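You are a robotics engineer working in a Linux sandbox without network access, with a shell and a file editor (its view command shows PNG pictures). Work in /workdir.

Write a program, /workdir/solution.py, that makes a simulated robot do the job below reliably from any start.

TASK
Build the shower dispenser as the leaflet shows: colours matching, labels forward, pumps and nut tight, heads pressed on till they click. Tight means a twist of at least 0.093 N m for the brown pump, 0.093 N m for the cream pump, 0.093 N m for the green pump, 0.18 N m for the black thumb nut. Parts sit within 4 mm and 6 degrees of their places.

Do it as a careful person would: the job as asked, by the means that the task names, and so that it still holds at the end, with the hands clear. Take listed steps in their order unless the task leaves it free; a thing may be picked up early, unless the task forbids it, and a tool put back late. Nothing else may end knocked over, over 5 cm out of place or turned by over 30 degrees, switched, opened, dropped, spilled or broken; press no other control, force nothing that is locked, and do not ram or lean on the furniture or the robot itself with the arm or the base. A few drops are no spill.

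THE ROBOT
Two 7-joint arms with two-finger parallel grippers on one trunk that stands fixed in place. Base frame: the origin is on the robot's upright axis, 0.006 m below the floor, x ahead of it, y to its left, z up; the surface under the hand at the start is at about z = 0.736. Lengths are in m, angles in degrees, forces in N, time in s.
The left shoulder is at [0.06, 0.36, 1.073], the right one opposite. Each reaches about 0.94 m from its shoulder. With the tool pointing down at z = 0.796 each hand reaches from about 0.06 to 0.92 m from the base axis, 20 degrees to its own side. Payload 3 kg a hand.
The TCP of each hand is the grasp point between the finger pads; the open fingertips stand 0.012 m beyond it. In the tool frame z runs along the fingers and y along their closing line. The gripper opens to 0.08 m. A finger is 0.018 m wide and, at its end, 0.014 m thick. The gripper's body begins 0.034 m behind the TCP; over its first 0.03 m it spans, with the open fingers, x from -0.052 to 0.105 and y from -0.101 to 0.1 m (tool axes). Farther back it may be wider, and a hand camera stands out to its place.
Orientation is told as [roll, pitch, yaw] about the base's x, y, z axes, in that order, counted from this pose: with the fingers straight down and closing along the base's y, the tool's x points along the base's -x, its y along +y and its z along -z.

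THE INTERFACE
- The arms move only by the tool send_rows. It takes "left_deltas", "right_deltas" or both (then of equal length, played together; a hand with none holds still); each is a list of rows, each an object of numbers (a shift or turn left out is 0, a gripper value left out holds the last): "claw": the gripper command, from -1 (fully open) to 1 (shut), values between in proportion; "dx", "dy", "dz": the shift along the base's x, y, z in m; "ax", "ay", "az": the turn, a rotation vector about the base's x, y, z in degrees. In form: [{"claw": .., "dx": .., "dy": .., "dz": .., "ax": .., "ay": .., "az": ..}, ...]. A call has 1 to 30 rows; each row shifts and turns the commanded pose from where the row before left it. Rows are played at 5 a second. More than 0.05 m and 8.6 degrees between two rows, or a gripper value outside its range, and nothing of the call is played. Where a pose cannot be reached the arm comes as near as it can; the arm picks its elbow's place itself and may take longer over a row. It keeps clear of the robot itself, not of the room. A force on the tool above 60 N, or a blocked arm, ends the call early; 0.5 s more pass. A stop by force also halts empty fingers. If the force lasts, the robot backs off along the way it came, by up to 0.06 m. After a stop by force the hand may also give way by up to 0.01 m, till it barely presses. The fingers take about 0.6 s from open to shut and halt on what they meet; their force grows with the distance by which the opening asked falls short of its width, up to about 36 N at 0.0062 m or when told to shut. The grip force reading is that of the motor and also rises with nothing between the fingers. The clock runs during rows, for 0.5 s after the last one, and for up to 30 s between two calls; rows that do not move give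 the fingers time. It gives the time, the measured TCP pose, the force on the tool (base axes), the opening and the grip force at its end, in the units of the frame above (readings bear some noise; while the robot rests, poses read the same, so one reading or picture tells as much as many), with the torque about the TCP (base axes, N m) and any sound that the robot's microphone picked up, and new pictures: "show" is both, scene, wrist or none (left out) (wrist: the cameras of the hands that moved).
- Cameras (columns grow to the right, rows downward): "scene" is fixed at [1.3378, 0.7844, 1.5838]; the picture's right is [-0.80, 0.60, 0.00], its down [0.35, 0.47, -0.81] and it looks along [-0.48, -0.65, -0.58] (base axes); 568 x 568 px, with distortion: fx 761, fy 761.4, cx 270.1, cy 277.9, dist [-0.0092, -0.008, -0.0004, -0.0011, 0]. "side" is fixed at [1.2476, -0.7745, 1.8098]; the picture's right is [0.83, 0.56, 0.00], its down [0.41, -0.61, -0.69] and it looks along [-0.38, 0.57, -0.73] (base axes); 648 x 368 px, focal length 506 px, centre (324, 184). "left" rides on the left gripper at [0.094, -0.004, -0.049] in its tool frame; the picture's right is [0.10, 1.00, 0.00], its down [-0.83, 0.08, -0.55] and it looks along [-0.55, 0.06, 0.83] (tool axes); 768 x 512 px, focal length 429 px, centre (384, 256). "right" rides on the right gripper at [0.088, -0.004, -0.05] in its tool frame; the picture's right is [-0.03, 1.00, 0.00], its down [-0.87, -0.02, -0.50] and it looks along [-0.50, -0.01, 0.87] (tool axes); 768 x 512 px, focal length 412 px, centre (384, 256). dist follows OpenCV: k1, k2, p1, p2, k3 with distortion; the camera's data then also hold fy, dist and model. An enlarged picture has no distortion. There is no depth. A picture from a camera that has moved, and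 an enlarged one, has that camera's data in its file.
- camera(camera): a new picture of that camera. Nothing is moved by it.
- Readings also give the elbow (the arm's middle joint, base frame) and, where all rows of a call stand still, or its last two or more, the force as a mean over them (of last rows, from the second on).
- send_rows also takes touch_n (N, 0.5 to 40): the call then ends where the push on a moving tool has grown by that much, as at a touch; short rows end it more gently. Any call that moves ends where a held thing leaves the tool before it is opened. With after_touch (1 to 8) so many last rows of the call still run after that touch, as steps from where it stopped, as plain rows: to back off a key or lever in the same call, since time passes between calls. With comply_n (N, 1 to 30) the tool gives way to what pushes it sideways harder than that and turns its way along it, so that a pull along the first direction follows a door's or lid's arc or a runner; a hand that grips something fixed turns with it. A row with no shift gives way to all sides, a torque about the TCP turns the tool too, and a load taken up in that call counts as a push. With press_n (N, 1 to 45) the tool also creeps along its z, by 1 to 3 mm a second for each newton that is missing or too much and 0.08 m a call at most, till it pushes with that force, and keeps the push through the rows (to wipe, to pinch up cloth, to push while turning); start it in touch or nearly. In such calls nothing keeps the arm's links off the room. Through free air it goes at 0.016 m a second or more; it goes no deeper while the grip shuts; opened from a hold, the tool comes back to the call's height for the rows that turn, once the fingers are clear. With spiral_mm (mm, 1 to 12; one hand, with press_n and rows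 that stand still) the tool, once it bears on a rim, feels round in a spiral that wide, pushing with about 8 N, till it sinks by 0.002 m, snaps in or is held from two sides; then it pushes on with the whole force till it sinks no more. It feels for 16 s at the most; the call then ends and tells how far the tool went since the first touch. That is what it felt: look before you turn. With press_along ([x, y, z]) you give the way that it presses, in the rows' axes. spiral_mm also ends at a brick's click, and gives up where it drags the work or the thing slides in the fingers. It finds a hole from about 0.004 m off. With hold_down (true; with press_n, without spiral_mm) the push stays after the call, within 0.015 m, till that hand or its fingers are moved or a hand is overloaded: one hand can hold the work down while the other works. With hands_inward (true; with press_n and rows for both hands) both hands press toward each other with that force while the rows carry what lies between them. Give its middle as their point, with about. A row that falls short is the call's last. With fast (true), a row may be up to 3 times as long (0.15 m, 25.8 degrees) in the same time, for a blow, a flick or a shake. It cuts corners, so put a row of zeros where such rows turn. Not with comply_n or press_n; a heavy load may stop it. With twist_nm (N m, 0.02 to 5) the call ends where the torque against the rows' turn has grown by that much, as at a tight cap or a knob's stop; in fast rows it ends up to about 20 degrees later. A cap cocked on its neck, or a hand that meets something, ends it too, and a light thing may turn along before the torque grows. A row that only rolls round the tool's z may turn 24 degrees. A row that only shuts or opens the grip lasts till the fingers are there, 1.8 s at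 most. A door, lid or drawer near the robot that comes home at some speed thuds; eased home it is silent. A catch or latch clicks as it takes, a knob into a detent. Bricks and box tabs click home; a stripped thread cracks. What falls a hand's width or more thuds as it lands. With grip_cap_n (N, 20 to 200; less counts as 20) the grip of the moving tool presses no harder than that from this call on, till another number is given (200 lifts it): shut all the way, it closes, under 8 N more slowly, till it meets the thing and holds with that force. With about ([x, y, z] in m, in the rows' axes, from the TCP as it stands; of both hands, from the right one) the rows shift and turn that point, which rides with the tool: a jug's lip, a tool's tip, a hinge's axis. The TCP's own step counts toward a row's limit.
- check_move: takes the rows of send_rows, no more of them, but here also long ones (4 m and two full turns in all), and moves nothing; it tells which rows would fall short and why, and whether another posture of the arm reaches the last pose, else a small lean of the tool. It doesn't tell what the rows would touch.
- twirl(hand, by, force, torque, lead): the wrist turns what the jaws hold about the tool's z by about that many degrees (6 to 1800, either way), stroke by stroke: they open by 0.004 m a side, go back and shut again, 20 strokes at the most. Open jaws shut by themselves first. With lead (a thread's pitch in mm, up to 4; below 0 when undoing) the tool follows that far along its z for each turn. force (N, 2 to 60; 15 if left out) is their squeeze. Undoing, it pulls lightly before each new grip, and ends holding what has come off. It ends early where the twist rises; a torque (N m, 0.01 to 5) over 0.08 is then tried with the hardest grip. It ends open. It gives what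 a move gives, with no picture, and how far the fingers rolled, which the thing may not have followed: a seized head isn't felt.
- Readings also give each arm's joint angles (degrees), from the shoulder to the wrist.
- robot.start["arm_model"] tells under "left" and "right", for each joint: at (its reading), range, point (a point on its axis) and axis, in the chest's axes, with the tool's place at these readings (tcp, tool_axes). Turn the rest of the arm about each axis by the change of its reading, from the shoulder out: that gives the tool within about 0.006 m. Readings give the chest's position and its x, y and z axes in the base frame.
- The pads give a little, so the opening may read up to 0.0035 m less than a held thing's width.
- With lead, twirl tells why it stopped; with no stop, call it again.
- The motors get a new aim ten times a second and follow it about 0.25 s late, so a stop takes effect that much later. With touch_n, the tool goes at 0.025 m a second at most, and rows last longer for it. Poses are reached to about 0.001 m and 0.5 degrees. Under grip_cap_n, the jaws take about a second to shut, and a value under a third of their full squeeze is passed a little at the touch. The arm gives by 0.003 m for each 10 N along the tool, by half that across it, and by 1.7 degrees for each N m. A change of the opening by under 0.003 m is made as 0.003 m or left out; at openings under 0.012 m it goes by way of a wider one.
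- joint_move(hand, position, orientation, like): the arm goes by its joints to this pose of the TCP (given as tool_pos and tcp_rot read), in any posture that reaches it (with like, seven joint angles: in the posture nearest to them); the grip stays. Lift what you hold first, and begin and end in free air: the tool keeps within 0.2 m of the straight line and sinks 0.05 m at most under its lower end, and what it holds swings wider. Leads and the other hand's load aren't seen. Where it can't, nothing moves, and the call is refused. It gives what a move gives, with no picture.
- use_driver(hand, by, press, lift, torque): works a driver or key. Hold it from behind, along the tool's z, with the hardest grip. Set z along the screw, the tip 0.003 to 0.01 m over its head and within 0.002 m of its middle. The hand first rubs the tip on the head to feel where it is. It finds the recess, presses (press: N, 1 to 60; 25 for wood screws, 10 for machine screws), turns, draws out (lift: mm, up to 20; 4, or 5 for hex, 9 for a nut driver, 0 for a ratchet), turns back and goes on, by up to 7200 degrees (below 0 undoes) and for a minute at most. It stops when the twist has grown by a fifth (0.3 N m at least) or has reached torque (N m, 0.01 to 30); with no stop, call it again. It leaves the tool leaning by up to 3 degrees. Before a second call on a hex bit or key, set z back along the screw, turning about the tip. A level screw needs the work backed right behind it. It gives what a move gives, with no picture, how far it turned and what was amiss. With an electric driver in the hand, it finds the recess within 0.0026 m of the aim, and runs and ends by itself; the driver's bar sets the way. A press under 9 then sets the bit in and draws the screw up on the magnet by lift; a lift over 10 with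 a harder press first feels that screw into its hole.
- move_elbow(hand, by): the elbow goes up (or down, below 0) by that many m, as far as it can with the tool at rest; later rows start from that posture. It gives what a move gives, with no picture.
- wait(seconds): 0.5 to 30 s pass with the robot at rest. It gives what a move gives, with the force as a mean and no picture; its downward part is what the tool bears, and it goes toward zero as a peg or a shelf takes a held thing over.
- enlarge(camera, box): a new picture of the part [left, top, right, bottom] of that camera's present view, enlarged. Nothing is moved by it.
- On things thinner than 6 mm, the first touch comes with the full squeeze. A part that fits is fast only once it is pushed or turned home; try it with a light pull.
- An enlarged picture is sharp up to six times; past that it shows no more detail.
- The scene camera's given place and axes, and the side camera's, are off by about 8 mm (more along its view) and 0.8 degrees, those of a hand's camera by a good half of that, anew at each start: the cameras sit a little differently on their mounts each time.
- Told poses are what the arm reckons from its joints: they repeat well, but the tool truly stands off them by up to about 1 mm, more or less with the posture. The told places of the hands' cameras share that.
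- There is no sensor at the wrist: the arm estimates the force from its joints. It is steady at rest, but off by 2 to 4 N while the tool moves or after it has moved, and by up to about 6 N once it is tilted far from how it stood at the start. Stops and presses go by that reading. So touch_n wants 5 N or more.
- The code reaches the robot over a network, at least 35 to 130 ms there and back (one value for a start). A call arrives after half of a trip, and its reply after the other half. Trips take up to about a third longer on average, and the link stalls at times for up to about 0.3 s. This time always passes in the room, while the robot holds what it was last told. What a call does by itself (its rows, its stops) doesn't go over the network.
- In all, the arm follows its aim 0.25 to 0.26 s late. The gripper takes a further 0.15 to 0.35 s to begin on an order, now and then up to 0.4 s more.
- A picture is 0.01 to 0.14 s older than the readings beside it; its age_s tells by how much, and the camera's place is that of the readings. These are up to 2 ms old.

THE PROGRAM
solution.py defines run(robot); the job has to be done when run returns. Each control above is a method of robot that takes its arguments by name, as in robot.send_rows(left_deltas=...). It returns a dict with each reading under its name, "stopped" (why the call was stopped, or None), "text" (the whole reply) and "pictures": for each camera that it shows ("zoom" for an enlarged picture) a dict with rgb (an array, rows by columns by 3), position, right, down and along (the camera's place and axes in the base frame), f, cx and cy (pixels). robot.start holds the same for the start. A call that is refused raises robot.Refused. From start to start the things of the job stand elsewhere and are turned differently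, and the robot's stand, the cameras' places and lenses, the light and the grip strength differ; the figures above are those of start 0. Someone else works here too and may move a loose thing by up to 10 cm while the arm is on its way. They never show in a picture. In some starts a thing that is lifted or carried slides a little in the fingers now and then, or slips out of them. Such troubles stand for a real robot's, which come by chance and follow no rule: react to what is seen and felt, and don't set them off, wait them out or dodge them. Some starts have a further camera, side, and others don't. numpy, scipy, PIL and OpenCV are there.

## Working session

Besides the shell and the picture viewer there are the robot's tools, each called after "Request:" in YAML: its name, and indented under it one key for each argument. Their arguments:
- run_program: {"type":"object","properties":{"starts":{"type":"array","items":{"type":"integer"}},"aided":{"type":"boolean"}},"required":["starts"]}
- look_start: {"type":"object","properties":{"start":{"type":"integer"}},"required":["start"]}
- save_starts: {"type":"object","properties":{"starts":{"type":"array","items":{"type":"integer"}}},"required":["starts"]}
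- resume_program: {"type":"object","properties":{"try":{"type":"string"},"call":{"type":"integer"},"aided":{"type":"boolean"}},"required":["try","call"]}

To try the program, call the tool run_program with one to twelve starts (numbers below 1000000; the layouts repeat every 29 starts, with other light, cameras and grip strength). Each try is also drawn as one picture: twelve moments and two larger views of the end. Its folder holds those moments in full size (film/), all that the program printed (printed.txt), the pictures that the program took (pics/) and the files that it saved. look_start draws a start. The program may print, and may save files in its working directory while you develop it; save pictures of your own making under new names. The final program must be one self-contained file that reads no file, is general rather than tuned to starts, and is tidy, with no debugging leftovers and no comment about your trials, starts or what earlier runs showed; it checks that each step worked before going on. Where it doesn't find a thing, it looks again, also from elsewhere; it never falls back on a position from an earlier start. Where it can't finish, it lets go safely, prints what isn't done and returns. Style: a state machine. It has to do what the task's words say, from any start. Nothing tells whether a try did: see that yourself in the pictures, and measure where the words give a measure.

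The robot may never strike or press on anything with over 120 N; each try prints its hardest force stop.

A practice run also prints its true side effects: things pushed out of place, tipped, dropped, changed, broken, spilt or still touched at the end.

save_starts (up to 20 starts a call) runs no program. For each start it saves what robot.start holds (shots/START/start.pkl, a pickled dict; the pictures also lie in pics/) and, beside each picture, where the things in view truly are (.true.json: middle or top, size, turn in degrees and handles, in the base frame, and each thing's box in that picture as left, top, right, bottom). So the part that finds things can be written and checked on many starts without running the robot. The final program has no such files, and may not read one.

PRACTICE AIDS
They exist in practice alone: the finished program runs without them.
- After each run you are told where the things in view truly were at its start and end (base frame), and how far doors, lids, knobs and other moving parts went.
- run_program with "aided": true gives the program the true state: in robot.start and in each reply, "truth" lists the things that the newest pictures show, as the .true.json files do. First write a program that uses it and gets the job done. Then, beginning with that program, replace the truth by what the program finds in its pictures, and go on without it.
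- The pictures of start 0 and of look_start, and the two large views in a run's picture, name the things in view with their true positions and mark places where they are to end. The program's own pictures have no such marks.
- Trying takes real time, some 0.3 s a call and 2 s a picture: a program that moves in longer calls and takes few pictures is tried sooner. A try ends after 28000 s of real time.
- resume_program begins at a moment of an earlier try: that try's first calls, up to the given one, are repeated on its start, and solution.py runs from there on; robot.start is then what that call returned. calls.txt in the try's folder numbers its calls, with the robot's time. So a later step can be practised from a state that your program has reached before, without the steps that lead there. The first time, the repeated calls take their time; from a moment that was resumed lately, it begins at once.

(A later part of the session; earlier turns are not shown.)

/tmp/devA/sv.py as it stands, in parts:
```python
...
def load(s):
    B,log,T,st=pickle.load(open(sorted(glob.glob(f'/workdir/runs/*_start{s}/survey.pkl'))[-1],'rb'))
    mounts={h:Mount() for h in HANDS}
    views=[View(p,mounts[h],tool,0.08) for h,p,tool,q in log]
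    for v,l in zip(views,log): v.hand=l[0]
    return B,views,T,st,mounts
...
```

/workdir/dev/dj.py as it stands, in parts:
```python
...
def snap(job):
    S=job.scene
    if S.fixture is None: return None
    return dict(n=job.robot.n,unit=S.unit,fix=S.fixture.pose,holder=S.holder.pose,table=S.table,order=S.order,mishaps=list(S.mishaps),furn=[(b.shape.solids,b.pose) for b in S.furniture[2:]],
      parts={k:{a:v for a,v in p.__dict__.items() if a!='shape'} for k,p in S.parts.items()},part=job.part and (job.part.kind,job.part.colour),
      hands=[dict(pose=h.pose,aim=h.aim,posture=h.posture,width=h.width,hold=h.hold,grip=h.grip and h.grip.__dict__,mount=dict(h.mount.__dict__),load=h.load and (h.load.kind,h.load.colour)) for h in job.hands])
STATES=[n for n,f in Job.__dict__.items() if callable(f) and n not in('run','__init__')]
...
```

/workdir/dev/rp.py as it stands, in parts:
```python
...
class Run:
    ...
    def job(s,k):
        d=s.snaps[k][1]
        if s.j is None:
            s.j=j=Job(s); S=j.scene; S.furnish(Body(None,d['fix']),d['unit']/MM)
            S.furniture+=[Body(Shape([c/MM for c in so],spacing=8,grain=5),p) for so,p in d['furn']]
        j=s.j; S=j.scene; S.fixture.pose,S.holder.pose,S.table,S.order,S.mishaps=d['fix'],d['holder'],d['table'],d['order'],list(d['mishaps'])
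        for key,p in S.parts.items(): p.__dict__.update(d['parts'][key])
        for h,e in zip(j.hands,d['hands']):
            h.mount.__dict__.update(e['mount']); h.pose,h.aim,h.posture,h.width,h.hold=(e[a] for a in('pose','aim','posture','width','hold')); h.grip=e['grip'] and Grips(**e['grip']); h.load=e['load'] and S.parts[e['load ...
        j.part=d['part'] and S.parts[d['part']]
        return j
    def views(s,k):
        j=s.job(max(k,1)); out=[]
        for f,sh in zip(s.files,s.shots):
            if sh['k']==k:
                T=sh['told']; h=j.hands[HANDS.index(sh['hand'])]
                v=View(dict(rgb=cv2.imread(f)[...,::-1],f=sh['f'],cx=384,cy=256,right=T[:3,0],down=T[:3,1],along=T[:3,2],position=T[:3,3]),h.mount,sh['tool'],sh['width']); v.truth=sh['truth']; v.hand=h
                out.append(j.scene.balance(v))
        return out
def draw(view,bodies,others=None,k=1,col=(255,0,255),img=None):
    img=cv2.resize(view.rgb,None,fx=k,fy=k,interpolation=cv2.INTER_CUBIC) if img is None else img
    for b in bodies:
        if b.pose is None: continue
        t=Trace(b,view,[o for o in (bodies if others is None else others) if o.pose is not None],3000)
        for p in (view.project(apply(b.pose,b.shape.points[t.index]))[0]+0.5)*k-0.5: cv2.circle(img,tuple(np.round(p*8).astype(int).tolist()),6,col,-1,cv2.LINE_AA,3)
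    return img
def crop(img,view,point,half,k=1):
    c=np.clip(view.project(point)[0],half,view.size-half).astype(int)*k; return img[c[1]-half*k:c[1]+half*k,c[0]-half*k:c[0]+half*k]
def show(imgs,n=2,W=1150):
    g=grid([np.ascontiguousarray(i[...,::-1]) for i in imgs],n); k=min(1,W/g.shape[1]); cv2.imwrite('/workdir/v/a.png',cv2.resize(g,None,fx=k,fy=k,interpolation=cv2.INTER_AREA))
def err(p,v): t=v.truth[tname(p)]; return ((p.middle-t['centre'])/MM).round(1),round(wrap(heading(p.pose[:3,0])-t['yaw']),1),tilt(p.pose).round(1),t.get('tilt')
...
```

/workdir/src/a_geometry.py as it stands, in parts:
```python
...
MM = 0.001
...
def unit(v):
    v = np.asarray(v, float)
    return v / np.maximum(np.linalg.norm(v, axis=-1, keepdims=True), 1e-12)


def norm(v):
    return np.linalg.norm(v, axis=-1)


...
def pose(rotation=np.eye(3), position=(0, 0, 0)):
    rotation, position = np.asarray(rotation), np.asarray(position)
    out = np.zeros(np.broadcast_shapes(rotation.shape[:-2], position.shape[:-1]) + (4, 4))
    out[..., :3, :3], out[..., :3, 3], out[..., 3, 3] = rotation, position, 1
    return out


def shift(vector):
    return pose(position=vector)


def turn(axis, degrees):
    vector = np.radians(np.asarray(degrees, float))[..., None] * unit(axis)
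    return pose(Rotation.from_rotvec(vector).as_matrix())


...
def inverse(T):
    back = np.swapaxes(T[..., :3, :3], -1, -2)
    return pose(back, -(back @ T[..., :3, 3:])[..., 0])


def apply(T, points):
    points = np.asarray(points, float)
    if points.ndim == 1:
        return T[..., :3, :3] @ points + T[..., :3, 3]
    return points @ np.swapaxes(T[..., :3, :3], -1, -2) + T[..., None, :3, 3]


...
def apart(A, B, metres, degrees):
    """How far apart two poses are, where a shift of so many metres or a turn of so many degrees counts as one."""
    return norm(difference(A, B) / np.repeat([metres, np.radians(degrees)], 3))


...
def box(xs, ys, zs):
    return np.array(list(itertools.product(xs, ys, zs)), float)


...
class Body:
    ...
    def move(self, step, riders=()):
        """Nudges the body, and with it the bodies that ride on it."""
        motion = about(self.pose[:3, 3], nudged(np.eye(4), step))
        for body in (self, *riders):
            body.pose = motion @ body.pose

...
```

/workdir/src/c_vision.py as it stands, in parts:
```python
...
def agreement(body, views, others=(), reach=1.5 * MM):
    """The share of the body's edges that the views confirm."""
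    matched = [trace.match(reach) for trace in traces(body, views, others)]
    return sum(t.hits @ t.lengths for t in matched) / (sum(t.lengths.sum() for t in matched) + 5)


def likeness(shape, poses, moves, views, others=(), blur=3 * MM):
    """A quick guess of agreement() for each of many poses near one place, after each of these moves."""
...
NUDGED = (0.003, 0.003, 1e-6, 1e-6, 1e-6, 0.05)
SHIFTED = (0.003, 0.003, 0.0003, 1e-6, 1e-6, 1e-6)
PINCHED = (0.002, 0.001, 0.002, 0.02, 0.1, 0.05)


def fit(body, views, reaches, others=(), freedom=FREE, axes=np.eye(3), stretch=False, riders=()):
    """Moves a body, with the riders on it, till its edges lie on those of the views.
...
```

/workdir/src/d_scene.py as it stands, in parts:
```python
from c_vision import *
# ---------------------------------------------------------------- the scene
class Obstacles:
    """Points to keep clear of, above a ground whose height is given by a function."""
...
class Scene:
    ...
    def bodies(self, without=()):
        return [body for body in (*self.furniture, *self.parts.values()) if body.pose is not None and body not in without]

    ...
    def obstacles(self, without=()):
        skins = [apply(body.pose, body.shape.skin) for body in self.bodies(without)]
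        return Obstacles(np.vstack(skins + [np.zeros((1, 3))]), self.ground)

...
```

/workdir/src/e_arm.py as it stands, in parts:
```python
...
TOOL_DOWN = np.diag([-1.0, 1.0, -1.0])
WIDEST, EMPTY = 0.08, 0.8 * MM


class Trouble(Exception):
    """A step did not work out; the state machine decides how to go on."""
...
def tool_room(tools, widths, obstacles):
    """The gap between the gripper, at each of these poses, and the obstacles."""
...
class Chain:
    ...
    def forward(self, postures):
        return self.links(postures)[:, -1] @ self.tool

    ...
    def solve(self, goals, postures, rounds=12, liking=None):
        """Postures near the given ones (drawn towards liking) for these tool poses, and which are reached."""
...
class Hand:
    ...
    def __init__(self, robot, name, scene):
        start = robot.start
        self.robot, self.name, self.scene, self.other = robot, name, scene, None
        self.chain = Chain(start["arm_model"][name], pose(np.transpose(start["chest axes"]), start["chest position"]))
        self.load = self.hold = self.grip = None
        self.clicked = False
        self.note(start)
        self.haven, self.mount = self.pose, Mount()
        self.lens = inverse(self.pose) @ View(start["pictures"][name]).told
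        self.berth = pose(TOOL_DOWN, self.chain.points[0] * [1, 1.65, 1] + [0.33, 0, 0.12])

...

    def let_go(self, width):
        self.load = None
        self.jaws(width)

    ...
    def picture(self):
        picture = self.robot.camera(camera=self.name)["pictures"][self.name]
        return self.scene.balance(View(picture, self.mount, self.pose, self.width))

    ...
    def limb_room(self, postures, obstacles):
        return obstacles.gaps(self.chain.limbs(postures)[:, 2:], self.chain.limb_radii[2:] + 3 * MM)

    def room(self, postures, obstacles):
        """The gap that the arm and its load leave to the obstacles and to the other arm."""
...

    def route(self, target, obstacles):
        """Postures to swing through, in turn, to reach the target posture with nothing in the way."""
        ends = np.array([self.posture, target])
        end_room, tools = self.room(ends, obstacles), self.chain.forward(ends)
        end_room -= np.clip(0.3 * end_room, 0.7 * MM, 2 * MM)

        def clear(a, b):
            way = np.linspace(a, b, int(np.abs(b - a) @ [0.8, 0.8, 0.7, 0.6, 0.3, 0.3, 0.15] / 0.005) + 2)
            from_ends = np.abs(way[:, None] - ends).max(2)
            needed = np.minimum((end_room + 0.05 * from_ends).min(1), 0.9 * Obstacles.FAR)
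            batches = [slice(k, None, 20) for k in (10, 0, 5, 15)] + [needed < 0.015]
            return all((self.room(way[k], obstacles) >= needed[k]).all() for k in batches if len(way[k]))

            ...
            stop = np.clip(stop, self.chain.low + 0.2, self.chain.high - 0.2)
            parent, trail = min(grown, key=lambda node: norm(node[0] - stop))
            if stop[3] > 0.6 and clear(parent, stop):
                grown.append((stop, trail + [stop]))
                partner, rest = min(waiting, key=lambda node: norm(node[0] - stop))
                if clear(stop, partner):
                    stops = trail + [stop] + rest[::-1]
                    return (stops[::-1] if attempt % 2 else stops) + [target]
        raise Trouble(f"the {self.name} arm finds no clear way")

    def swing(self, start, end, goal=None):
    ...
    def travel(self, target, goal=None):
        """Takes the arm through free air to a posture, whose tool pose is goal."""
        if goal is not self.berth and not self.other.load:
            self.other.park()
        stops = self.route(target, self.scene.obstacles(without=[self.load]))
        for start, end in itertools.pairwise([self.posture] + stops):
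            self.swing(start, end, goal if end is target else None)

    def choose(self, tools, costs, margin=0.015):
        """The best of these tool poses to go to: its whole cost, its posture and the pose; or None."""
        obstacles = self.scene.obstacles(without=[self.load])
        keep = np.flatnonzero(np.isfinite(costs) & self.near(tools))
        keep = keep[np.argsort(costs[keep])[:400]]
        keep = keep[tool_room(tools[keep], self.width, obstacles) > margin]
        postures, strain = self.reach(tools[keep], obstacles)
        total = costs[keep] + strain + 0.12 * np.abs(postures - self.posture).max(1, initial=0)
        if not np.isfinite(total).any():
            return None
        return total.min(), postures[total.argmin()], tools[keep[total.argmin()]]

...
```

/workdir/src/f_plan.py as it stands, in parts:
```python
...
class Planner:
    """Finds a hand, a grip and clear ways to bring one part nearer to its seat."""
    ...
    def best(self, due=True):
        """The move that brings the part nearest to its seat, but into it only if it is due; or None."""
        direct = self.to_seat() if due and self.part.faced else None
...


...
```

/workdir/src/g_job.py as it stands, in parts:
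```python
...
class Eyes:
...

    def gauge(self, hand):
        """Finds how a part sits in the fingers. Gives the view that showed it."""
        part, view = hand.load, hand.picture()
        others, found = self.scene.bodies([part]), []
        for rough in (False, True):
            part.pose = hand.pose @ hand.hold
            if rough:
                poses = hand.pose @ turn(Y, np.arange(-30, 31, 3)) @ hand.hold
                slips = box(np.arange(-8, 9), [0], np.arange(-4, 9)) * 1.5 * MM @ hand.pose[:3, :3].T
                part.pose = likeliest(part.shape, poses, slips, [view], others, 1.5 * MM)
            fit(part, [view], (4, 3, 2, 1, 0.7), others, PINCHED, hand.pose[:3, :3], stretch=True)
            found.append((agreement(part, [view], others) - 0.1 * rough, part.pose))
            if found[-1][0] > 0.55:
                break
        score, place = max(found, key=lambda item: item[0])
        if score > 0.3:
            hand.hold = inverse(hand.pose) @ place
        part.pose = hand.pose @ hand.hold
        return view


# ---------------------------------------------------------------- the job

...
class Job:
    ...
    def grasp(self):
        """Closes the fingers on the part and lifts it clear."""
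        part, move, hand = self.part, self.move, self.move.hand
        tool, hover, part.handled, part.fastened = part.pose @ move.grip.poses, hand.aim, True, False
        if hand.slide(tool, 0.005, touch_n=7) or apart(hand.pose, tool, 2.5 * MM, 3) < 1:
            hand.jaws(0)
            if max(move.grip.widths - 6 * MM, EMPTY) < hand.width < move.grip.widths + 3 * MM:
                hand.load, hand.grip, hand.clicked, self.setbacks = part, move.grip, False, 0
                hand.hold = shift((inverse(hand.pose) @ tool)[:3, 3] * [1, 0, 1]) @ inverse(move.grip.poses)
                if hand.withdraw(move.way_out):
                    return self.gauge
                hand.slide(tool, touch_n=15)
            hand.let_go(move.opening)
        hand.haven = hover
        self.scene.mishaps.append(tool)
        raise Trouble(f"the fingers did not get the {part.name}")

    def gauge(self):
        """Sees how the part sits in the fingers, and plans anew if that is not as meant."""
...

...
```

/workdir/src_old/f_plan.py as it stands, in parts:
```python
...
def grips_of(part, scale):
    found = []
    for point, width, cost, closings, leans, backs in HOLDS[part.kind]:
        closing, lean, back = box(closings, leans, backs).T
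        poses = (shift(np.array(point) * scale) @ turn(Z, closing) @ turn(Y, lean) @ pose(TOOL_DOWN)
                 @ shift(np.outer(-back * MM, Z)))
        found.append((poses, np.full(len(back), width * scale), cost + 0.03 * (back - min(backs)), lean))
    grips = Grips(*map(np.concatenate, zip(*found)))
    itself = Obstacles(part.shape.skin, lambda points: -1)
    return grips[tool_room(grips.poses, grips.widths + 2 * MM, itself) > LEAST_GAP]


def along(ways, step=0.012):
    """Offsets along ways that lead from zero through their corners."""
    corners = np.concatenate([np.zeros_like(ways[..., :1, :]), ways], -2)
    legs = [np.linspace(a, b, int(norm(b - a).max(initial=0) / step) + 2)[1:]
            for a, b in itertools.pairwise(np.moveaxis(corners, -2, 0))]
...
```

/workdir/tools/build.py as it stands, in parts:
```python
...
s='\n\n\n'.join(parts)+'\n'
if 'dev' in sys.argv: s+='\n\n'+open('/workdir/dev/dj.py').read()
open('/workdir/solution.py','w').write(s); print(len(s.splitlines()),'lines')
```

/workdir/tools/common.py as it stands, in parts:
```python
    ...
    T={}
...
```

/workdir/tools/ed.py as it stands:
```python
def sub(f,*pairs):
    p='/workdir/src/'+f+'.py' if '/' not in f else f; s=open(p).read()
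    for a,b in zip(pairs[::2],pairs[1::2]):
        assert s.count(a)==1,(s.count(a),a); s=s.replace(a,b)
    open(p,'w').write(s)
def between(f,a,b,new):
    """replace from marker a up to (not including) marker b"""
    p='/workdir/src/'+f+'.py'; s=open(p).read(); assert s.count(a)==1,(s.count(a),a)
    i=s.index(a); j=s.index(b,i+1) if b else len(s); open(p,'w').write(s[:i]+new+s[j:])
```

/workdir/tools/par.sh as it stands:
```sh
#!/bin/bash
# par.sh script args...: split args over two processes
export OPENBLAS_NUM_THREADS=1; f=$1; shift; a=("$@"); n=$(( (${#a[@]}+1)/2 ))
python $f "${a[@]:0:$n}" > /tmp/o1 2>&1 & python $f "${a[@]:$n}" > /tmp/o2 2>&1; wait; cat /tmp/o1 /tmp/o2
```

```bash
cd /workdir/dev; cat > t34.py <<'E'
from rp import *
R=Run('027_start2'); out=[]
for k in (78,80,86,89,95,98):
    v=R.views(k)[0]; j=R.job(k); h=v.hand; p=h.load; o=[]; others=j.scene.bodies([p]); best=(0,)
    for a in np.arange(-9,19,3):
        p.pose=v.tool@turn(Y,a)@h.hold
        g=fit(p,[v],(3,2,1,0.7),others,(0.002,0.001,0.002,0.02,0.005,0.05),v.tool[:3,:3],stretch=False)
        e=err(p,v); s=agreement(p,[v],others,0.6*MM); o.append('%d:%.2f/%.1f'%(a,s,norm(e[0])))
        if s>best[0]: best=(s,p.pose)
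    print(k,*o); p.pose=best[1]; out.append(crop(draw(v,[p],k=2),v,p.centre,110,2))
show(out,3)
E
OPENBLAS_NUM_THREADS=1 python t34.py
```

```text
78 -9:0.49/5.8 -6:0.47/4.9 -3:0.71/1.0 0:0.78/1.4 3:0.68/1.9 6:0.64/2.3 9:0.60/3.4 12:0.51/4.4 15:0.40/5.9 18:0.27/14.6
80 -9:0.42/6.4 -6:0.43/5.9 -3:0.39/4.5 0:0.49/2.1 3:0.70/1.4 6:0.61/2.2 9:0.54/2.9 12:0.52/4.0 15:0.45/4.9 18:0.32/8.1
86 -9:0.41/6.2 -6:0.41/5.7 -3:0.42/5.4 0:0.50/1.7 3:0.75/1.0 6:0.74/1.6 9:0.60/2.7 12:0.58/3.5 15:0.52/4.3 18:0.43/6.4
89 -9:0.24/12.5 -6:0.42/7.0 -3:0.44/6.3 0:0.43/5.4 3:0.49/5.0 6:0.66/0.9 9:0.73/1.6 12:0.69/2.2 15:0.59/3.1 18:0.56/3.9
95 -9:0.23/21.0 -6:0.24/18.6 -3:0.21/17.2 0:0.32/10.5 3:0.42/6.8 6:0.46/4.8 9:0.43/4.7 12:0.63/1.2 15:0.73/1.6 18:0.67/1.2
98 -9:0.24/11.6 -6:0.34/7.1 -3:0.35/6.3 0:0.37/5.4 3:0.41/3.6 6:0.42/3.2 9:0.53/0.8 12:0.69/1.5 15:0.70/2.2 18:0.54/3.0
```

View /workdir/v/a.png

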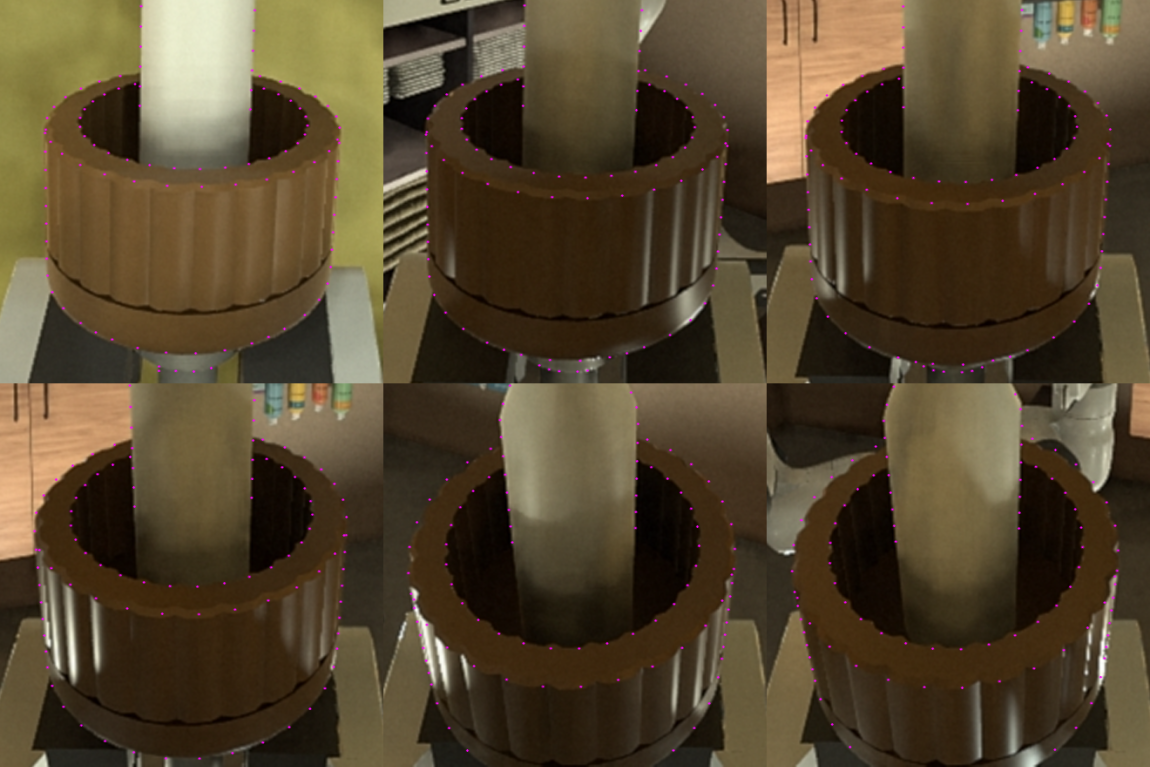

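```bash
cd /workdir/tools; python - <<'E'
from ed import *
between('g_job','    def gauge(self, hand):','# ---------------------------------------------------------------- the job','''    def gauge(self, hand):
        """Finds how a part sits in the fingers, between which it may slide and pivot. Gives the view that showed it."""
        part, view, axes = hand.load, hand.picture(), hand.pose[:3, :3]
        others, before = self.scene.bodies([part]), hand.pose @ hand.hold
        poses = hand.pose @ turn(Y, np.arange(-30, 31, 3)) @ hand.hold
        slips = box(np.arange(-8, 9), [0], np.arange(-4, 9)) * 1.5 * MM @ axes.T
        scores = likeness(part.shape, poses, slips, [view], others, 1.5 * MM)
        slid = (shift(slips[scores.argmax(1)]) @ poses)[np.argsort(-scores.max(1))[:5]]
        found = [(0.2, before)]
        for part.pose in (*poses[5:-5], *slid):
            for reaches, pivot in (((3, 2, 1), 0.005), ((1, 0.7), 0.05)):
                fit(part, [view], reaches, others, (0.002, 0.001, 0.002, 0.02, pivot, 0.05), axes, STRETCH[pivot > 0.01])
            found.append((agreement(part, [view], others, 0.7 * MM) - PEN * apart(part.pose, before, 3 * MM, 5), part.pose))
        part.pose = max(found, key=lambda item: item[0])[1]
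        hand.hold = inverse(hand.pose) @ part.pose
        return view


STRETCH, PEN = (False, False), 0.02
''')
sub('c_vision','PINCHED = (0.002, 0.001, 0.002, 0.02, 0.1, 0.05)\n','')
E
cd ../dev; cat > t31.py <<'E'
"""replay of in-hand gauges against truth"""
from rp import *
import g_job,collections
def test(names,verbose=False):
  E=collections.defaultdict(list); t0=time.time()
  for name in names:
    R=Run(name); hold=None
    for k,(st,d) in enumerate(R.snaps):
      if st=='grasp': hold=None
      if st not in('gauge','aim'): continue
      vs=R.views(k)
      for v in vs[:1]+vs[1:][-1:]:
        j=R.job(k); h=v.hand; p=h.load
        if not p: continue
        h.pose=v.tool; h.picture=lambda:v
        if hold is not None: h.hold=hold
        j.eyes.gauge(h); e=err(p,v); hold=h.hold
        x=(norm(e[0][:2]),abs(e[2]-e[3]),0 if p.round or e[3]>45 else abs(e[1])); E[p.kind].append(x)
        if verbose and (x[0]>2.2 or x[1]>2.2 or x[2]>2): print(name,k,st,p.name,'lean %.0f'%h.grip.leans,*e,'agr %.2f'%agreement(p,[v],j.scene.bodies([p]),0.7*MM))
  print(*[f'{k} {len(v)} {np.sqrt(np.mean(np.square(v),0)).round(2)} {np.max(v,0).round(1)}' for k,v in E.items()],'%.0fs'%(time.time()-t0),sep='\n')
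if __name__=='__main__':
  for a in sys.argv[1:]:
    g_job.STRETCH=(a[0]=='1',a[1]=='1'); print(a); test(['027_start%d'%s for s in range(4)])
E
../tools/par.sh t31.py 00 01
```

```text
00
plate 10 [1.07 1.25 0.2 ] [2.  3.6 0.4]
bottle 49 [1.05 0.41 0.28] [1.6 0.9 0.8]
pump 61 [1.44 0.64 0.  ] [3.2 1.6 0. ]
nut 8 [3.27 0.58 0.  ] [3.5 1.  0. ]
head 26 [2.17 2.14 0.56] [4.2 6.6 1.1]
75s
01
plate 10 [1.01 0.53 0.24] [2.2 0.8 0.4]
bottle 49 [1.05 0.42 0.27] [1.6 1.  0.8]
pump 61 [1.71 0.83 0.  ] [4.9 2.6 0. ]
nut 8 [2.82 1.25 0.  ] [3.2 2.9 0. ]
head 26 [2.1  1.76 0.75] [3.6 4.5 1.7]
76s
```

```bash
cd /workdir/dev; sed -i "s/for s in range(4)\])/for s in range(4)],a=='11')/" t31.py; ../tools/par.sh t31.py 11 10
```

```text
11
027_start0 9 aim steel plate lean 25 [ 1.5  0.8 -3. ] 0.0 4.6 1 agr 0.76
027_start0 94 aim brown pump lean 0 [-1.4 -1.7  1.3] -73.1 2.8 1 agr 0.68
027_start0 117 gauge cream pump lean 60 [-0.1  0.2 -1.9] -170.9 84.2 87 agr 0.67
027_start0 119 aim cream pump lean 60 [-1.   2.8  0.6] -109.0 3.0 1 agr 0.68
027_start0 174 aim green pump lean 0 [0.6 1.7 0.5] -104.7 3.4 0 agr 0.52
027_start0 211 gauge black nut lean 0 [-2.2  2.   0.6] 160.0 2.9 0 agr 0.61
027_start0 213 aim black nut lean 0 [-3.   1.3  1.1] 159.9 1.0 1 agr 0.57
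027_start0 213 aim black nut lean 0 [-3.5  1.2  1.4] 159.5 0.7 0 agr 0.57
027_start0 227 aim brown head lean 10 [0.8 1.4 1.7] 1.3 3.9 0 agr 0.48
027_start0 241 aim cream head lean 0 [2.3 0.3 0.8] -0.6 0.7 0 agr 0.57
027_start0 253 gauge green head lean 20 [-0.1 -0.3  0.3] 0.7 2.9 0 agr 0.67
027_start0 255 aim green head lean 20 [ 0.1  0.5 -0. ] 0.9 5.0 1 agr 0.67
027_start0 264 gauge green head lean 10 [-0.5 -0.   0.4] -0.5 2.7 0 agr 0.66
027_start0 266 aim green head lean 10 [-0.2 -0.1 -0.1] -0.6 2.3 0 agr 0.57
027_start1 20 gauge green head lean 10 [-1.3 -0.8 -0.9] 2.3 4.2 0 agr 0.54
027_start1 22 aim green head lean 10 [-1.8  0.2 -1.5] 2.7 8.4 4 agr 0.61
027_start1 202 aim brown pump lean 60 [-0.1  2.2  0.3] -108.5 2.8 1 agr 0.72
027_start2 50 gauge green pump lean 60 [0.6 0.1 3.1] -178.7 94.5 89 agr 0.63
027_start2 156 aim black nut lean 0 [-2.4 -0.1  1.4] -49.4 1.6 1 agr 0.55
027_start2 156 aim black nut lean 0 [-2.5 -0.1  2. ] -49.4 1.6 1 agr 0.60
027_start2 196 gauge green head lean 0 [ 1.3 -0.   0.6] -1.0 4.7 0 agr 0.63
027_start2 198 aim green head lean 0 [0.3 0.6 0.6] 0.8 2.8 0 agr 0.64
027_start2 209 aim green head lean 0 [3.1 0.6 2.4] 0.5 0.6 1 agr 0.46
027_start3 47 gauge green head lean 15 [ 0.8  0.4 -1. ] 0.1 4.5 0 agr 0.59
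027_start3 50 aim green head lean 15 [ 0.1 -0.8 -1.3] -1.2 3.5 7 agr 0.68
027_start3 90 gauge cream bottle lean 10 [2.3 0.1 3.6] -0.6 0.6 1 agr 0.72
027_start3 94 gauge cream bottle lean 10 [2.3 0.1 3.5] -0.7 0.6 1 agr 0.70
027_start3 98 gauge cream bottle lean 10 [2.3 0.1 3.6] -0.6 0.6 1 agr 0.72
027_start3 192 gauge cream pump lean 100 [-0.2  0.3 -1.5] -9.9 80.8 87 agr 0.63
027_start3 218 gauge brown pump lean 0 [ 3.7 -1.6  3.6] -101.3 0.5 0 agr 0.78
027_start3 220 aim brown pump lean 0 [4.4 1.2 3.9] -100.2 0.5 1 agr 0.69
027_start3 220 aim brown pump lean 0 [4.5 1.  3.2] -99.6 0.4 0 agr 0.61
plate 10 [1.07 1.32 0.33] [1.8 3.6 0.7]
bottle 49 [1.06 0.49 0.38] [2.3 0.9 1.1]
pump 61 [1.56 1.44 0.  ] [4.6 6.2 0. ]
nut 8 [2.51 1.12 0.  ] [3.7 2.9 0. ]
head 26 [1.35 2.51 0.93] [3.2 4.7 2.7]
75s
10
plate 10 [1.04 1.12 0.21] [2.  3.2 0.4]
bottle 49 [1.07 0.43 0.29] [1.7 0.9 1. ]
pump 61 [1.52 0.63 0.  ] [4.2 1.7 0. ]
nut 8 [3.03 1.35 0.  ] [3.6 3.5 0. ]
head 26 [1.79 1.48 0.5 ] [3.6 4.5 1.2]
76s
```

```bash
cd /workdir/dev; cat > t35.py <<'E'
from rp import *
out=[]
for a in sys.argv[1:]:
    s,k=a.split(':'); k=int(k); R=Run(s if '_' in s else '027_start'+s); v=R.views(k)[0]; j=R.job(k); h=v.hand; p=h.load
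    h.pose=v.tool; h.picture=lambda:v; h.hold=inverse(h.grip.poses); p.pose=v.tool@h.hold; e=err(p,v); img=draw(v,[p],k=3,col=(0,255,255))
    j.eyes.gauge(h); print(a,p.name,*e,'|',*err(p,v)); out.append(crop(draw(v,[p],k=3,img=img),v,p.centre,80,3))
show(out,3,1440)
E
OPENBLAS_NUM_THREADS=1 python t35.py 0:211 0:213 2:156 0:241 2:209 3:220
```

```text
0:211 black nut [-0.8  1.   1.3] 160.1 0.2 0 | [-2.4  2.2  1.1] 160.1 0.6 0
0:213 black nut [-0.9  1.   1.1] 160.1 0.9 1 | [-2.7  1.2  1.1] 160.0 0.6 1
2:156 black nut [0.2 0.3 1.6] -49.4 1.3 1 | [-3.  0.  2.] -49.4 0.6 1
0:241 cream head [-0.1  0.5  0.3] 0.4 1.0 1 | [2.  0.3 0.8] 0.5 0.6 1
2:209 green head [1.5 0.  1.2] -0.1 0.2 0 | [1.9 0.4 2.6] 0.2 0.4 0
3:220 brown pump [ 0.1 -0.4  1.4] -101.9 0.5 1 | [2.4 0.6 2.3] -101.1 0.8 1
```

View /workdir/v/a.png

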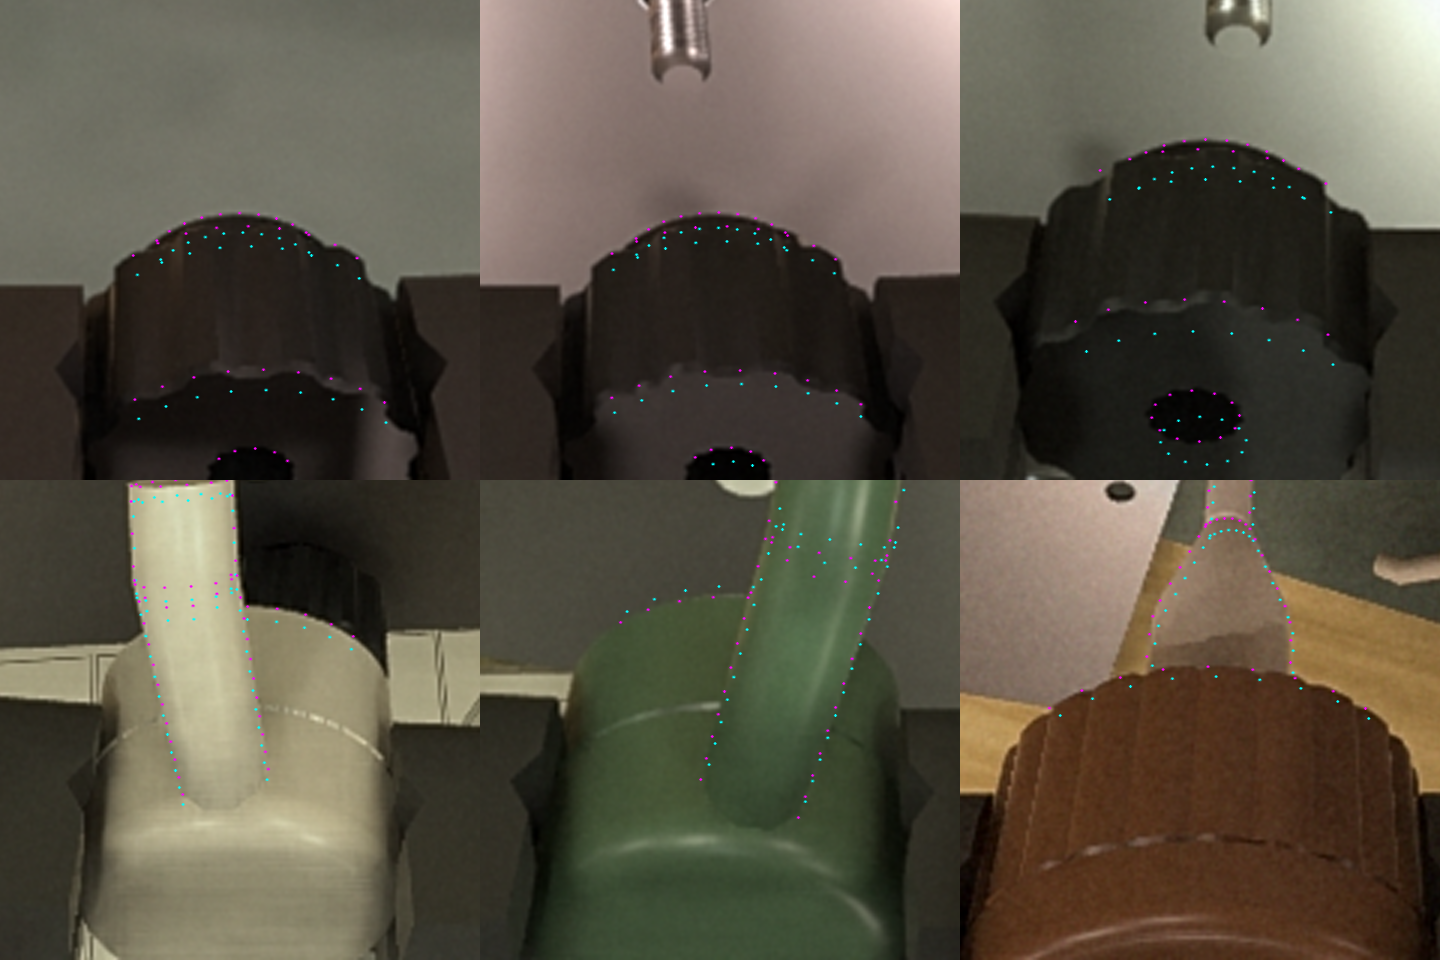

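```bash
cd /workdir/tools; python - <<'E'
from ed import *
between('g_job','        found = [(0.2, before)]','# ---------------------------------------------------------------- the job','''        found = []
        for part.pose in (*poses[5:-5], *slid):
            fit(part, [view], (3, 2, 1), others, PINCHED, axes)
            doubt = PEN * np.tanh(apart(part.pose, before, 6 * MM, 7))
            found.append((agreement(part, [view], others, 0.7 * MM) - doubt, part.pose))
        score, part.pose = max(found, key=lambda item: item[0])
        if score > 0.2:
            fit(part, [view], (1, 0.7), others, PINCHED + [0, 0, 0, 0, PIV, 0], axes)
            hand.sighted(view.eye)
        part.pose = hand.pose @ hand.hold
        return view


PEN, PIV = 0.1, 0.02
''')
sub('c_vision','''SHIFTED = (0.003, 0.003, 0.0003, 1e-6, 1e-6, 1e-6)
''','''SHIFTED = (0.003, 0.003, 0.0003, 1e-6, 1e-6, 1e-6)
PINCHED = np.array([0.002, 0.001, 0.002, 0.02, 0.005, 0.05])
''')
sub('e_arm','''    def let_go(self, width):''','''    def take(self, part, grip, hold):
        """Notes that the fingers hold a part, whose pose in tool axes is hold."""
        self.load, self.grip, self.hold, self.clicked, self.illusion = part, grip, hold, False, None

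    def sighted(self, eye):
        """Takes in the load's pose as one picture gave it. One picture tells distance poorly, but errs the same way
        each time: the first after a grip mostly shows that error, and later ones how the load has slid."""
        hold = inverse(self.pose) @ self.load.pose
        slip = (hold @ inverse(self.hold))[:3, 3]
        sight = unit(slip - apply(inverse(self.pose), eye))
        spread, error, doubt = ((0.6, 0.6, 1.4), 0, 3) if self.illusion is None else ((SP,) * 3, self.illusion, 1)
        weighted = sight / np.square(spread)
        self.illusion = (weighted @ slip + error / doubt ** 2) / (weighted @ sight + 1 / doubt ** 2)
        self.hold = shift(-self.illusion * sight) @ hold

    def let_go(self, width):''','self.load = self.hold = self.grip = None','self.load = self.hold = self.grip = self.illusion = None','WIDEST, EMPTY','SP=1\nWIDEST, EMPTY')
sub('g_job','''                hand.load, hand.grip, hand.clicked, self.setbacks = part, move.grip, False, 0
                hand.hold = shift((inverse(hand.pose) @ tool)[:3, 3] * [1, 0, 1]) @ inverse(move.grip.poses)
''','''                short = (inverse(hand.pose) @ tool)[:3, 3] * [1, 0, 1]
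                hand.take(part, move.grip, shift(short) @ inverse(move.grip.poses))
                self.setbacks = 0
''')
sub('/workdir/dev/t31.py',"        if hold is not None: h.hold=hold\n","        if hold is not None: h.hold=hold\n        else: h.illusion=None\n","g_job.STRETCH=(a[0]=='1',a[1]=='1')","import e_arm; g_job.PEN,g_job.PIV,e_arm.SP=eval(a)")
sub('/workdir/dev/dj.py',"hold=h.hold,","hold=h.hold,illusion=h.illusion,")
sub('/workdir/dev/rp.py',"h.mount.__dict__.update(e['mount']);","h.mount.__dict__.update(e['mount']); h.illusion=e.get('illusion');")
E
cd ../dev; ../tools/par.sh t31.py 0.1,0.02,1 0.1,0.05,0.6 0.15,0.02,2 0.15,0.01,1
```

```text
0.1,0.02,1
plate 10 [0.82 0.56 0.28] [1.2 0.8 0.5]
bottle 49 [0.72 0.42 0.3 ] [1.4 0.9 1. ]
pump 61 [1.36 0.61 0.  ] [4.1 2.  0. ]
nut 8 [1.38 0.47 0.  ] [2.  0.6 0. ]
head 26 [0.96 0.73 0.63] [2.  2.5 1.4]
60s
0.1,0.05,0.6
plate 10 [0.81 0.58 0.26] [1.2 0.8 0.5]
bottle 49 [0.72 0.41 0.3 ] [1.4 0.9 1. ]
pump 61 [1.34 0.67 0.  ] [4.1 1.9 0. ]
nut 8 [1.38 0.73 0.  ] [1.8 1.4 0. ]
head 26 [0.97 0.88 0.64] [2.  2.9 1.4]
59s
0.15,0.02,2
plate 10 [0.82 0.56 0.28] [1.2 0.8 0.5]
bottle 49 [0.72 0.42 0.3 ] [1.4 0.9 1. ]
pump 61 [1.36 0.61 0.  ] [4.1 2.  0. ]
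nut 8 [1.38 0.47 0.  ] [2.  0.6 0. ]
head 26 [0.96 0.73 0.63] [2.  2.5 1.4]
60s
0.15,0.01,1
plate 10 [0.82 0.57 0.26] [1.2 0.9 0.5]
bottle 49 [0.72 0.41 0.3 ] [1.3 0.9 1. ]
pump 61 [1.36 0.6  0.  ] [4.1 2.1 0. ]
nut 8 [1.39 0.45 0.  ] [2.  0.8 0. ]
head 26 [0.94 0.68 0.61] [1.9 2.5 1.4]
60s
```

```bash
cd /workdir/tools; python - <<'E'
from ed import *
sub('g_job','PEN, PIV = 0.1, 0.02\n','','PEN *','0.1 *','PIV, 0]','0.015, 0]')
sub('e_arm','SP=1\n','','(SP,) * 3','(1, 1, 1)')
sub('/workdir/dev/t31.py',"import e_arm; g_job.PEN,g_job.PIV,e_arm.SP=eval(a); print(a); test(['027_start%d'%s for s in range(4)],a=='11')","test([a],True)")
E
cd ../dev; cat > t36.py <<'E'
from rp import *
for a in sys.argv[1:]:
    s,k=a.split(':'); k=int(k); R=Run(s if '_' in s else '027_start'+s); j=R.job(k); S=j.scene; p=j.part
    m=Planner(S,j.hands,p).best(True); h=m.hand; O=S.obstacles([h.load]); target=m.place_posture if h.load else m.pick_posture
    if not h.load: h.width=m.opening
    ends=np.array([h.posture,target]); tools=h.chain.forward(ends)
    print(a,R.snaps[k][0],p.name,m.purpose,'room',(h.room(ends,O)/MM).round(1),'tool',(tool_room(tools,h.width,O)/MM).round(1),'limb',(h.limb_room(ends,O)/MM).round(1),np.degrees(ends).round())
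    for t,q in zip(tools,ends):
        up=h.chain.solve(shift(np.outer(np.arange(0,0.13,0.015),Z))@t,q)[0]; print('   up',(h.room(up,O)/MM).round(1),(50*np.abs(up-q).max(1)).round(1))
    t0=time.time()
    try: print(len(h.route(target,O)),time.time()-t0)
    except Trouble as e: print(e,time.time()-t0)
E
(OPENBLAS_NUM_THREADS=1 python t31.py 027_start0 027_start1 027_start2 027_start3 | grep "^027") & OPENBLAS_NUM_THREADS=1 python t36.py 3:88 2:34 0:143 3:254; wait
```

```text
3:88 carry cream bottle seat room [25.  17.4] tool [25. 25.] limb [25. 25.] [[  21.   55.    1.   62.   -3.   53. -165.]
 [  34.   46.   -1.   79.   -1.   46. -172.]]
   up [25. 25. 25. 25. 25. 25. 25. 25. 25.] [ 0.   1.2  2.4  3.7  5.1  6.6  8.1  9.7 11.4]
   up [17.4 17.5 18.7 19.5 23.7 25.  25.  25.  25. ] [ 0.   1.2  2.5  3.8  5.2  6.6  8.   9.6 11.1]
the left arm finds no clear way 1.2194368839263916
2:34 carry cream bottle seat room [10.5 17. ] tool [25. 25.] limb [25. 25.] [[ -4.   6.   0. 142.   0.  32. -29.]
 [ 31.  38.   0.  89.   0.  54.  33.]]
   up [10.5 10.7 13.  23.6 25.  25.  25.  25.  25. ] [ 0.   2.   4.   6.   8.  10.  12.1 14.1 16.1]
   up [17.  17.1 18.6 19.5 23.3 25.  25.  25.  25. ] [ 0.   1.3  2.7  4.1  5.6  7.1  8.6 10.2 11.8]
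5 1.2208409309387207
0:143 carry green pump spot room [ 4.7 25. ] tool [ 4.7 25. ] limb [25. 25.] [[  -9.   28.   21.  136.  -86.   15.  -42.]
 [  16.   44.   -1.   99.   -1.   22. -132.]]
   up [ 4.7  8.5 10.6 15.2 25.  25.  25.  25.  25. ] [ 0.   3.8  8.  12.5 17.3 22.5 28.2 34.3 40.7]
   up [25. 25. 25. 25. 25. 25. 25. 25. 25.] [ 0.   1.6  3.1  4.5  6.   7.3  8.7  9.9 11.2]
4 0.372905969619751
3:254 approach green pump rack room [25. 25.] tool [25. 25.] limb [25. 25.] [[  17.   56.   -8.   64.  -21.   72. -167.]
 [ -24.   42.   30.  121. -138.   49.  -35.]]
   up [25. 25. 25. 25. 25. 25. 25. 25. 25.] [0.  1.1 2.2 3.1 4.2 5.4 6.6 7.9 9.3]
   up [25.  20.5 20.  25.  25.  25.  25.  25.  25. ] [ 0.   1.9  3.9  5.8  7.7  9.6 11.5 13.4 15.2]
the right arm finds no clear way 1.0636444091796875
027_start0 119 aim cream pump lean 60 [-1.1  2.9  0.4] -109.0 3.0 1 agr 0.68
027_start2 95 gauge brown pump lean 70 [-2.   1.1 -2.9] -78.7 15.2 15 agr 0.59
027_start2 98 aim brown pump lean 70 [ 1.3  2.8 -2. ] -78.8 13.1 13 agr 0.63
027_start2 101 gauge brown pump lean 70 [ 1.2  2.7 -2.8] -79.9 15.6 16 agr 0.51
027_start2 104 aim brown pump lean 70 [-1.1  2.7 -2.4] -80.2 8.2 9 agr 0.57
027_start2 110 aim brown pump lean 70 [3.8 1.5 1.9] 7.3 90.7 91 agr 0.54
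027_start3 47 gauge green head lean 15 [ 0.9  0.5 -0.4] -0.2 2.5 0 agr 0.61
```

```bash
cd /workdir/tools; python - <<'E'
from ed import *
sub('e_arm','''    def route(self, target, obstacles):
        """Postures to swing through, in turn, to reach the target posture with nothing in the way."""''','''    def route(self, target, obstacles, margin):
        """Postures to swing through, in turn, to reach the target posture with this margin to spare; or None."""''',
'end_room -= np.clip(0.3 * end_room, 0.7 * MM, 2 * MM)','end_room = np.minimum(end_room - np.clip(0.3 * end_room, 0.7 * MM, 2 * MM), 0.6 * margin)',
'np.minimum((end_room + 0.05 * from_ends).min(1), 0.9 * Obstacles.FAR)','np.minimum((end_room + 2 * margin * from_ends).min(1), margin)',
'''        raise Trouble(f"the {self.name} arm finds no clear way")
''','''        return None
''','''        stops = self.route(target, self.scene.obstacles(without=[self.load]))
''','''        obstacles = self.scene.obstacles(without=[self.load])
        stops = next(filter(None, (self.route(target, obstacles, margin) for margin in (0.022, 0.016, 0.01, 0.006))), None)
        if not stops:
            raise Trouble(f"the {self.name} arm finds no clear way")
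''')
sub('/workdir/dev/t36.py',"len(h.route(target,O))","[len(h.route(target,O,m) or []) for m in (0.022,0.016,0.01,0.006)]")
E
cd ../dev;  OPENBLAS_NUM_THREADS=1 python t36.py 3:88 3:254 | grep -v up; cd ..; python tools/lg.py 027_start3 2 14 -v | cut -c1-180; python tools/lg.py 027_start3 227 253 | cut -c1-150;  cd dev; OPENBLAS_NUM_THREADS=1 python rp.py 027_start3 2 7 33
```

```text
3:88 carry cream bottle seat room [25.  17.4] tool [25. 25.] limb [25. 25.] [[  21.   55.    1.   62.   -3.   53. -165.]
 [  34.   46.   -1.   79.   -1.   46. -172.]]
[2, 2, 2, 2] 0.3507077693939209
3:254 approach green pump rack room [25. 25.] tool [25. 25.] limb [25. 25.] [[  17.   56.   -8.   64.  -21.   72. -167.]
 [ -24.   42.   30.  121. -138.   49.  -35.]]
[2, 2, 2, 2] 0.2343003749847412
2 INSPE bpu tilt 90.2/90 err [ 0.7 0.1 -0.3] yaw -90.3
4 PLAN bpu drag right lean 90 w 0.0 cost 2.8 [ 1. 16. -43.]
5 #33 r  {w: 0.0} z 0.8707 F [-0.9, 1.7, -1.0] w 0.0 g 38.5  |
5 #36 r  {w: 0.0} z 0.8046 F [-0.6, -0.2, 0.9] w 0.0 g 38.7  |
5 APPRO bpu tilt 90.2/90 err [ 0.7 0.1 -0.3] yaw -90.3 cpu 0
6 #38 r [0.0, 0.0, -52.0] {touch_n: 5} z 0.7605 F [-1.8, -0.8, 1.2] w 0.0 g 38.8 STOP row 17: touch |
6 #39 r [52.0, -30.0, 0.0] {press_n: 6, press_along: [0, 0, -1]} z 0.7419 F [-1.5, 0.7, -0.3] w 0.0 g 38.3  |
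6 #40 r [0.0, 0.0, 40.0] {touch_n: 15} z 0.7804 F [-2.9, 0.3, -0.2] w 0.0 g 37.9  |
7 INSPE bpu tilt 86.9/87 err [0.9 0.3 0.4] yaw -169.9
9 INSPE bpu tilt 87.2/87 err [ 1. -0.4 0.6] yaw -170.3
12 PLAN bpu drag right lean 87 w 0.0 cost 4.2 [ 1. 16. -59.]
13 #52 r  {w: 0.0} z 0.8009 F [-1.7, -0.6, 0.6] w 0.0 g 38.1  |
13 APPRO bpu tilt 87.2/87 err [ 1.2 -0.7 0.6] yaw -169.6 cpu 0
14 #54 r [0.2, -0.4, -52.0] {touch_n: 5} z 0.7603 F [-1.3, 0.5, 1.6] w 0.0 g 38.3 STOP row 17: touch |
14 #55 r [28.2, 10.3, 0.0] {press_n: 6, press_along: [0, 0, -1]} z 0.7513 F [-3.0, 0.9, 1.6] w 0.0 g 38.3  |
14 #56 r [0.0, 0.0, 40.0] {touch_n: 15} z 0.7906 F [-1.8, 2.6, -0.1] w 0.0 g 38.0  |
227 INSPE gpu tilt 86.5/86 err [ 0.7 -0.5 -0. ] yaw -12.6
229 PLAN gpu drag right lean 80 w 0.0 cost 4.3 [ -6. 19. -63.]
230 APPRO gpu tilt 86.5/86 err [ 0.7 -0.5 -0. ] yaw -10.9 cpu 0
232 INSPE gpu tilt 87.0/87 err [ 0.5 -0.4 0.7] yaw -11.9
234 INSPE gpu tilt 86.7/87 err [ 0.5 -0.7 0. ] yaw -11.9
237 PLAN gpu drag right lean 80 w 0.0 cost 5.6 [ -6. 19. -66.]
238 APPRO gpu tilt 86.7/87 err [ 0.5 -0.7 0. ] yaw -10.4 cpu 0
240 INSPE gpu tilt 86.5/86 err [ 0.3 -0.2 -0.5] yaw -11.9
242 INSPE gpu tilt 86.5/86 err [ 0.4 -0.2 0.2] yaw -11.7
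245 PLAN gpu drag right lean 81 w 0.0 cost 6.6 [ -6. 19. -62.]
246 APPRO gpu tilt 86.5/86 err [ 0.4 -0.2 0.2] yaw -11.2 cpu 0
248 INSPE gpu tilt 86.5/86 err [-0. -0.3 0.1] yaw -10.7
250 INSPE gpu tilt 86.5/86 err [ 0. -0.8 -0.3] yaw -10.6
253 PLAN gpu rack right lean 40 w 6.7 cost 4.0 [-0. 2. 44.]
```

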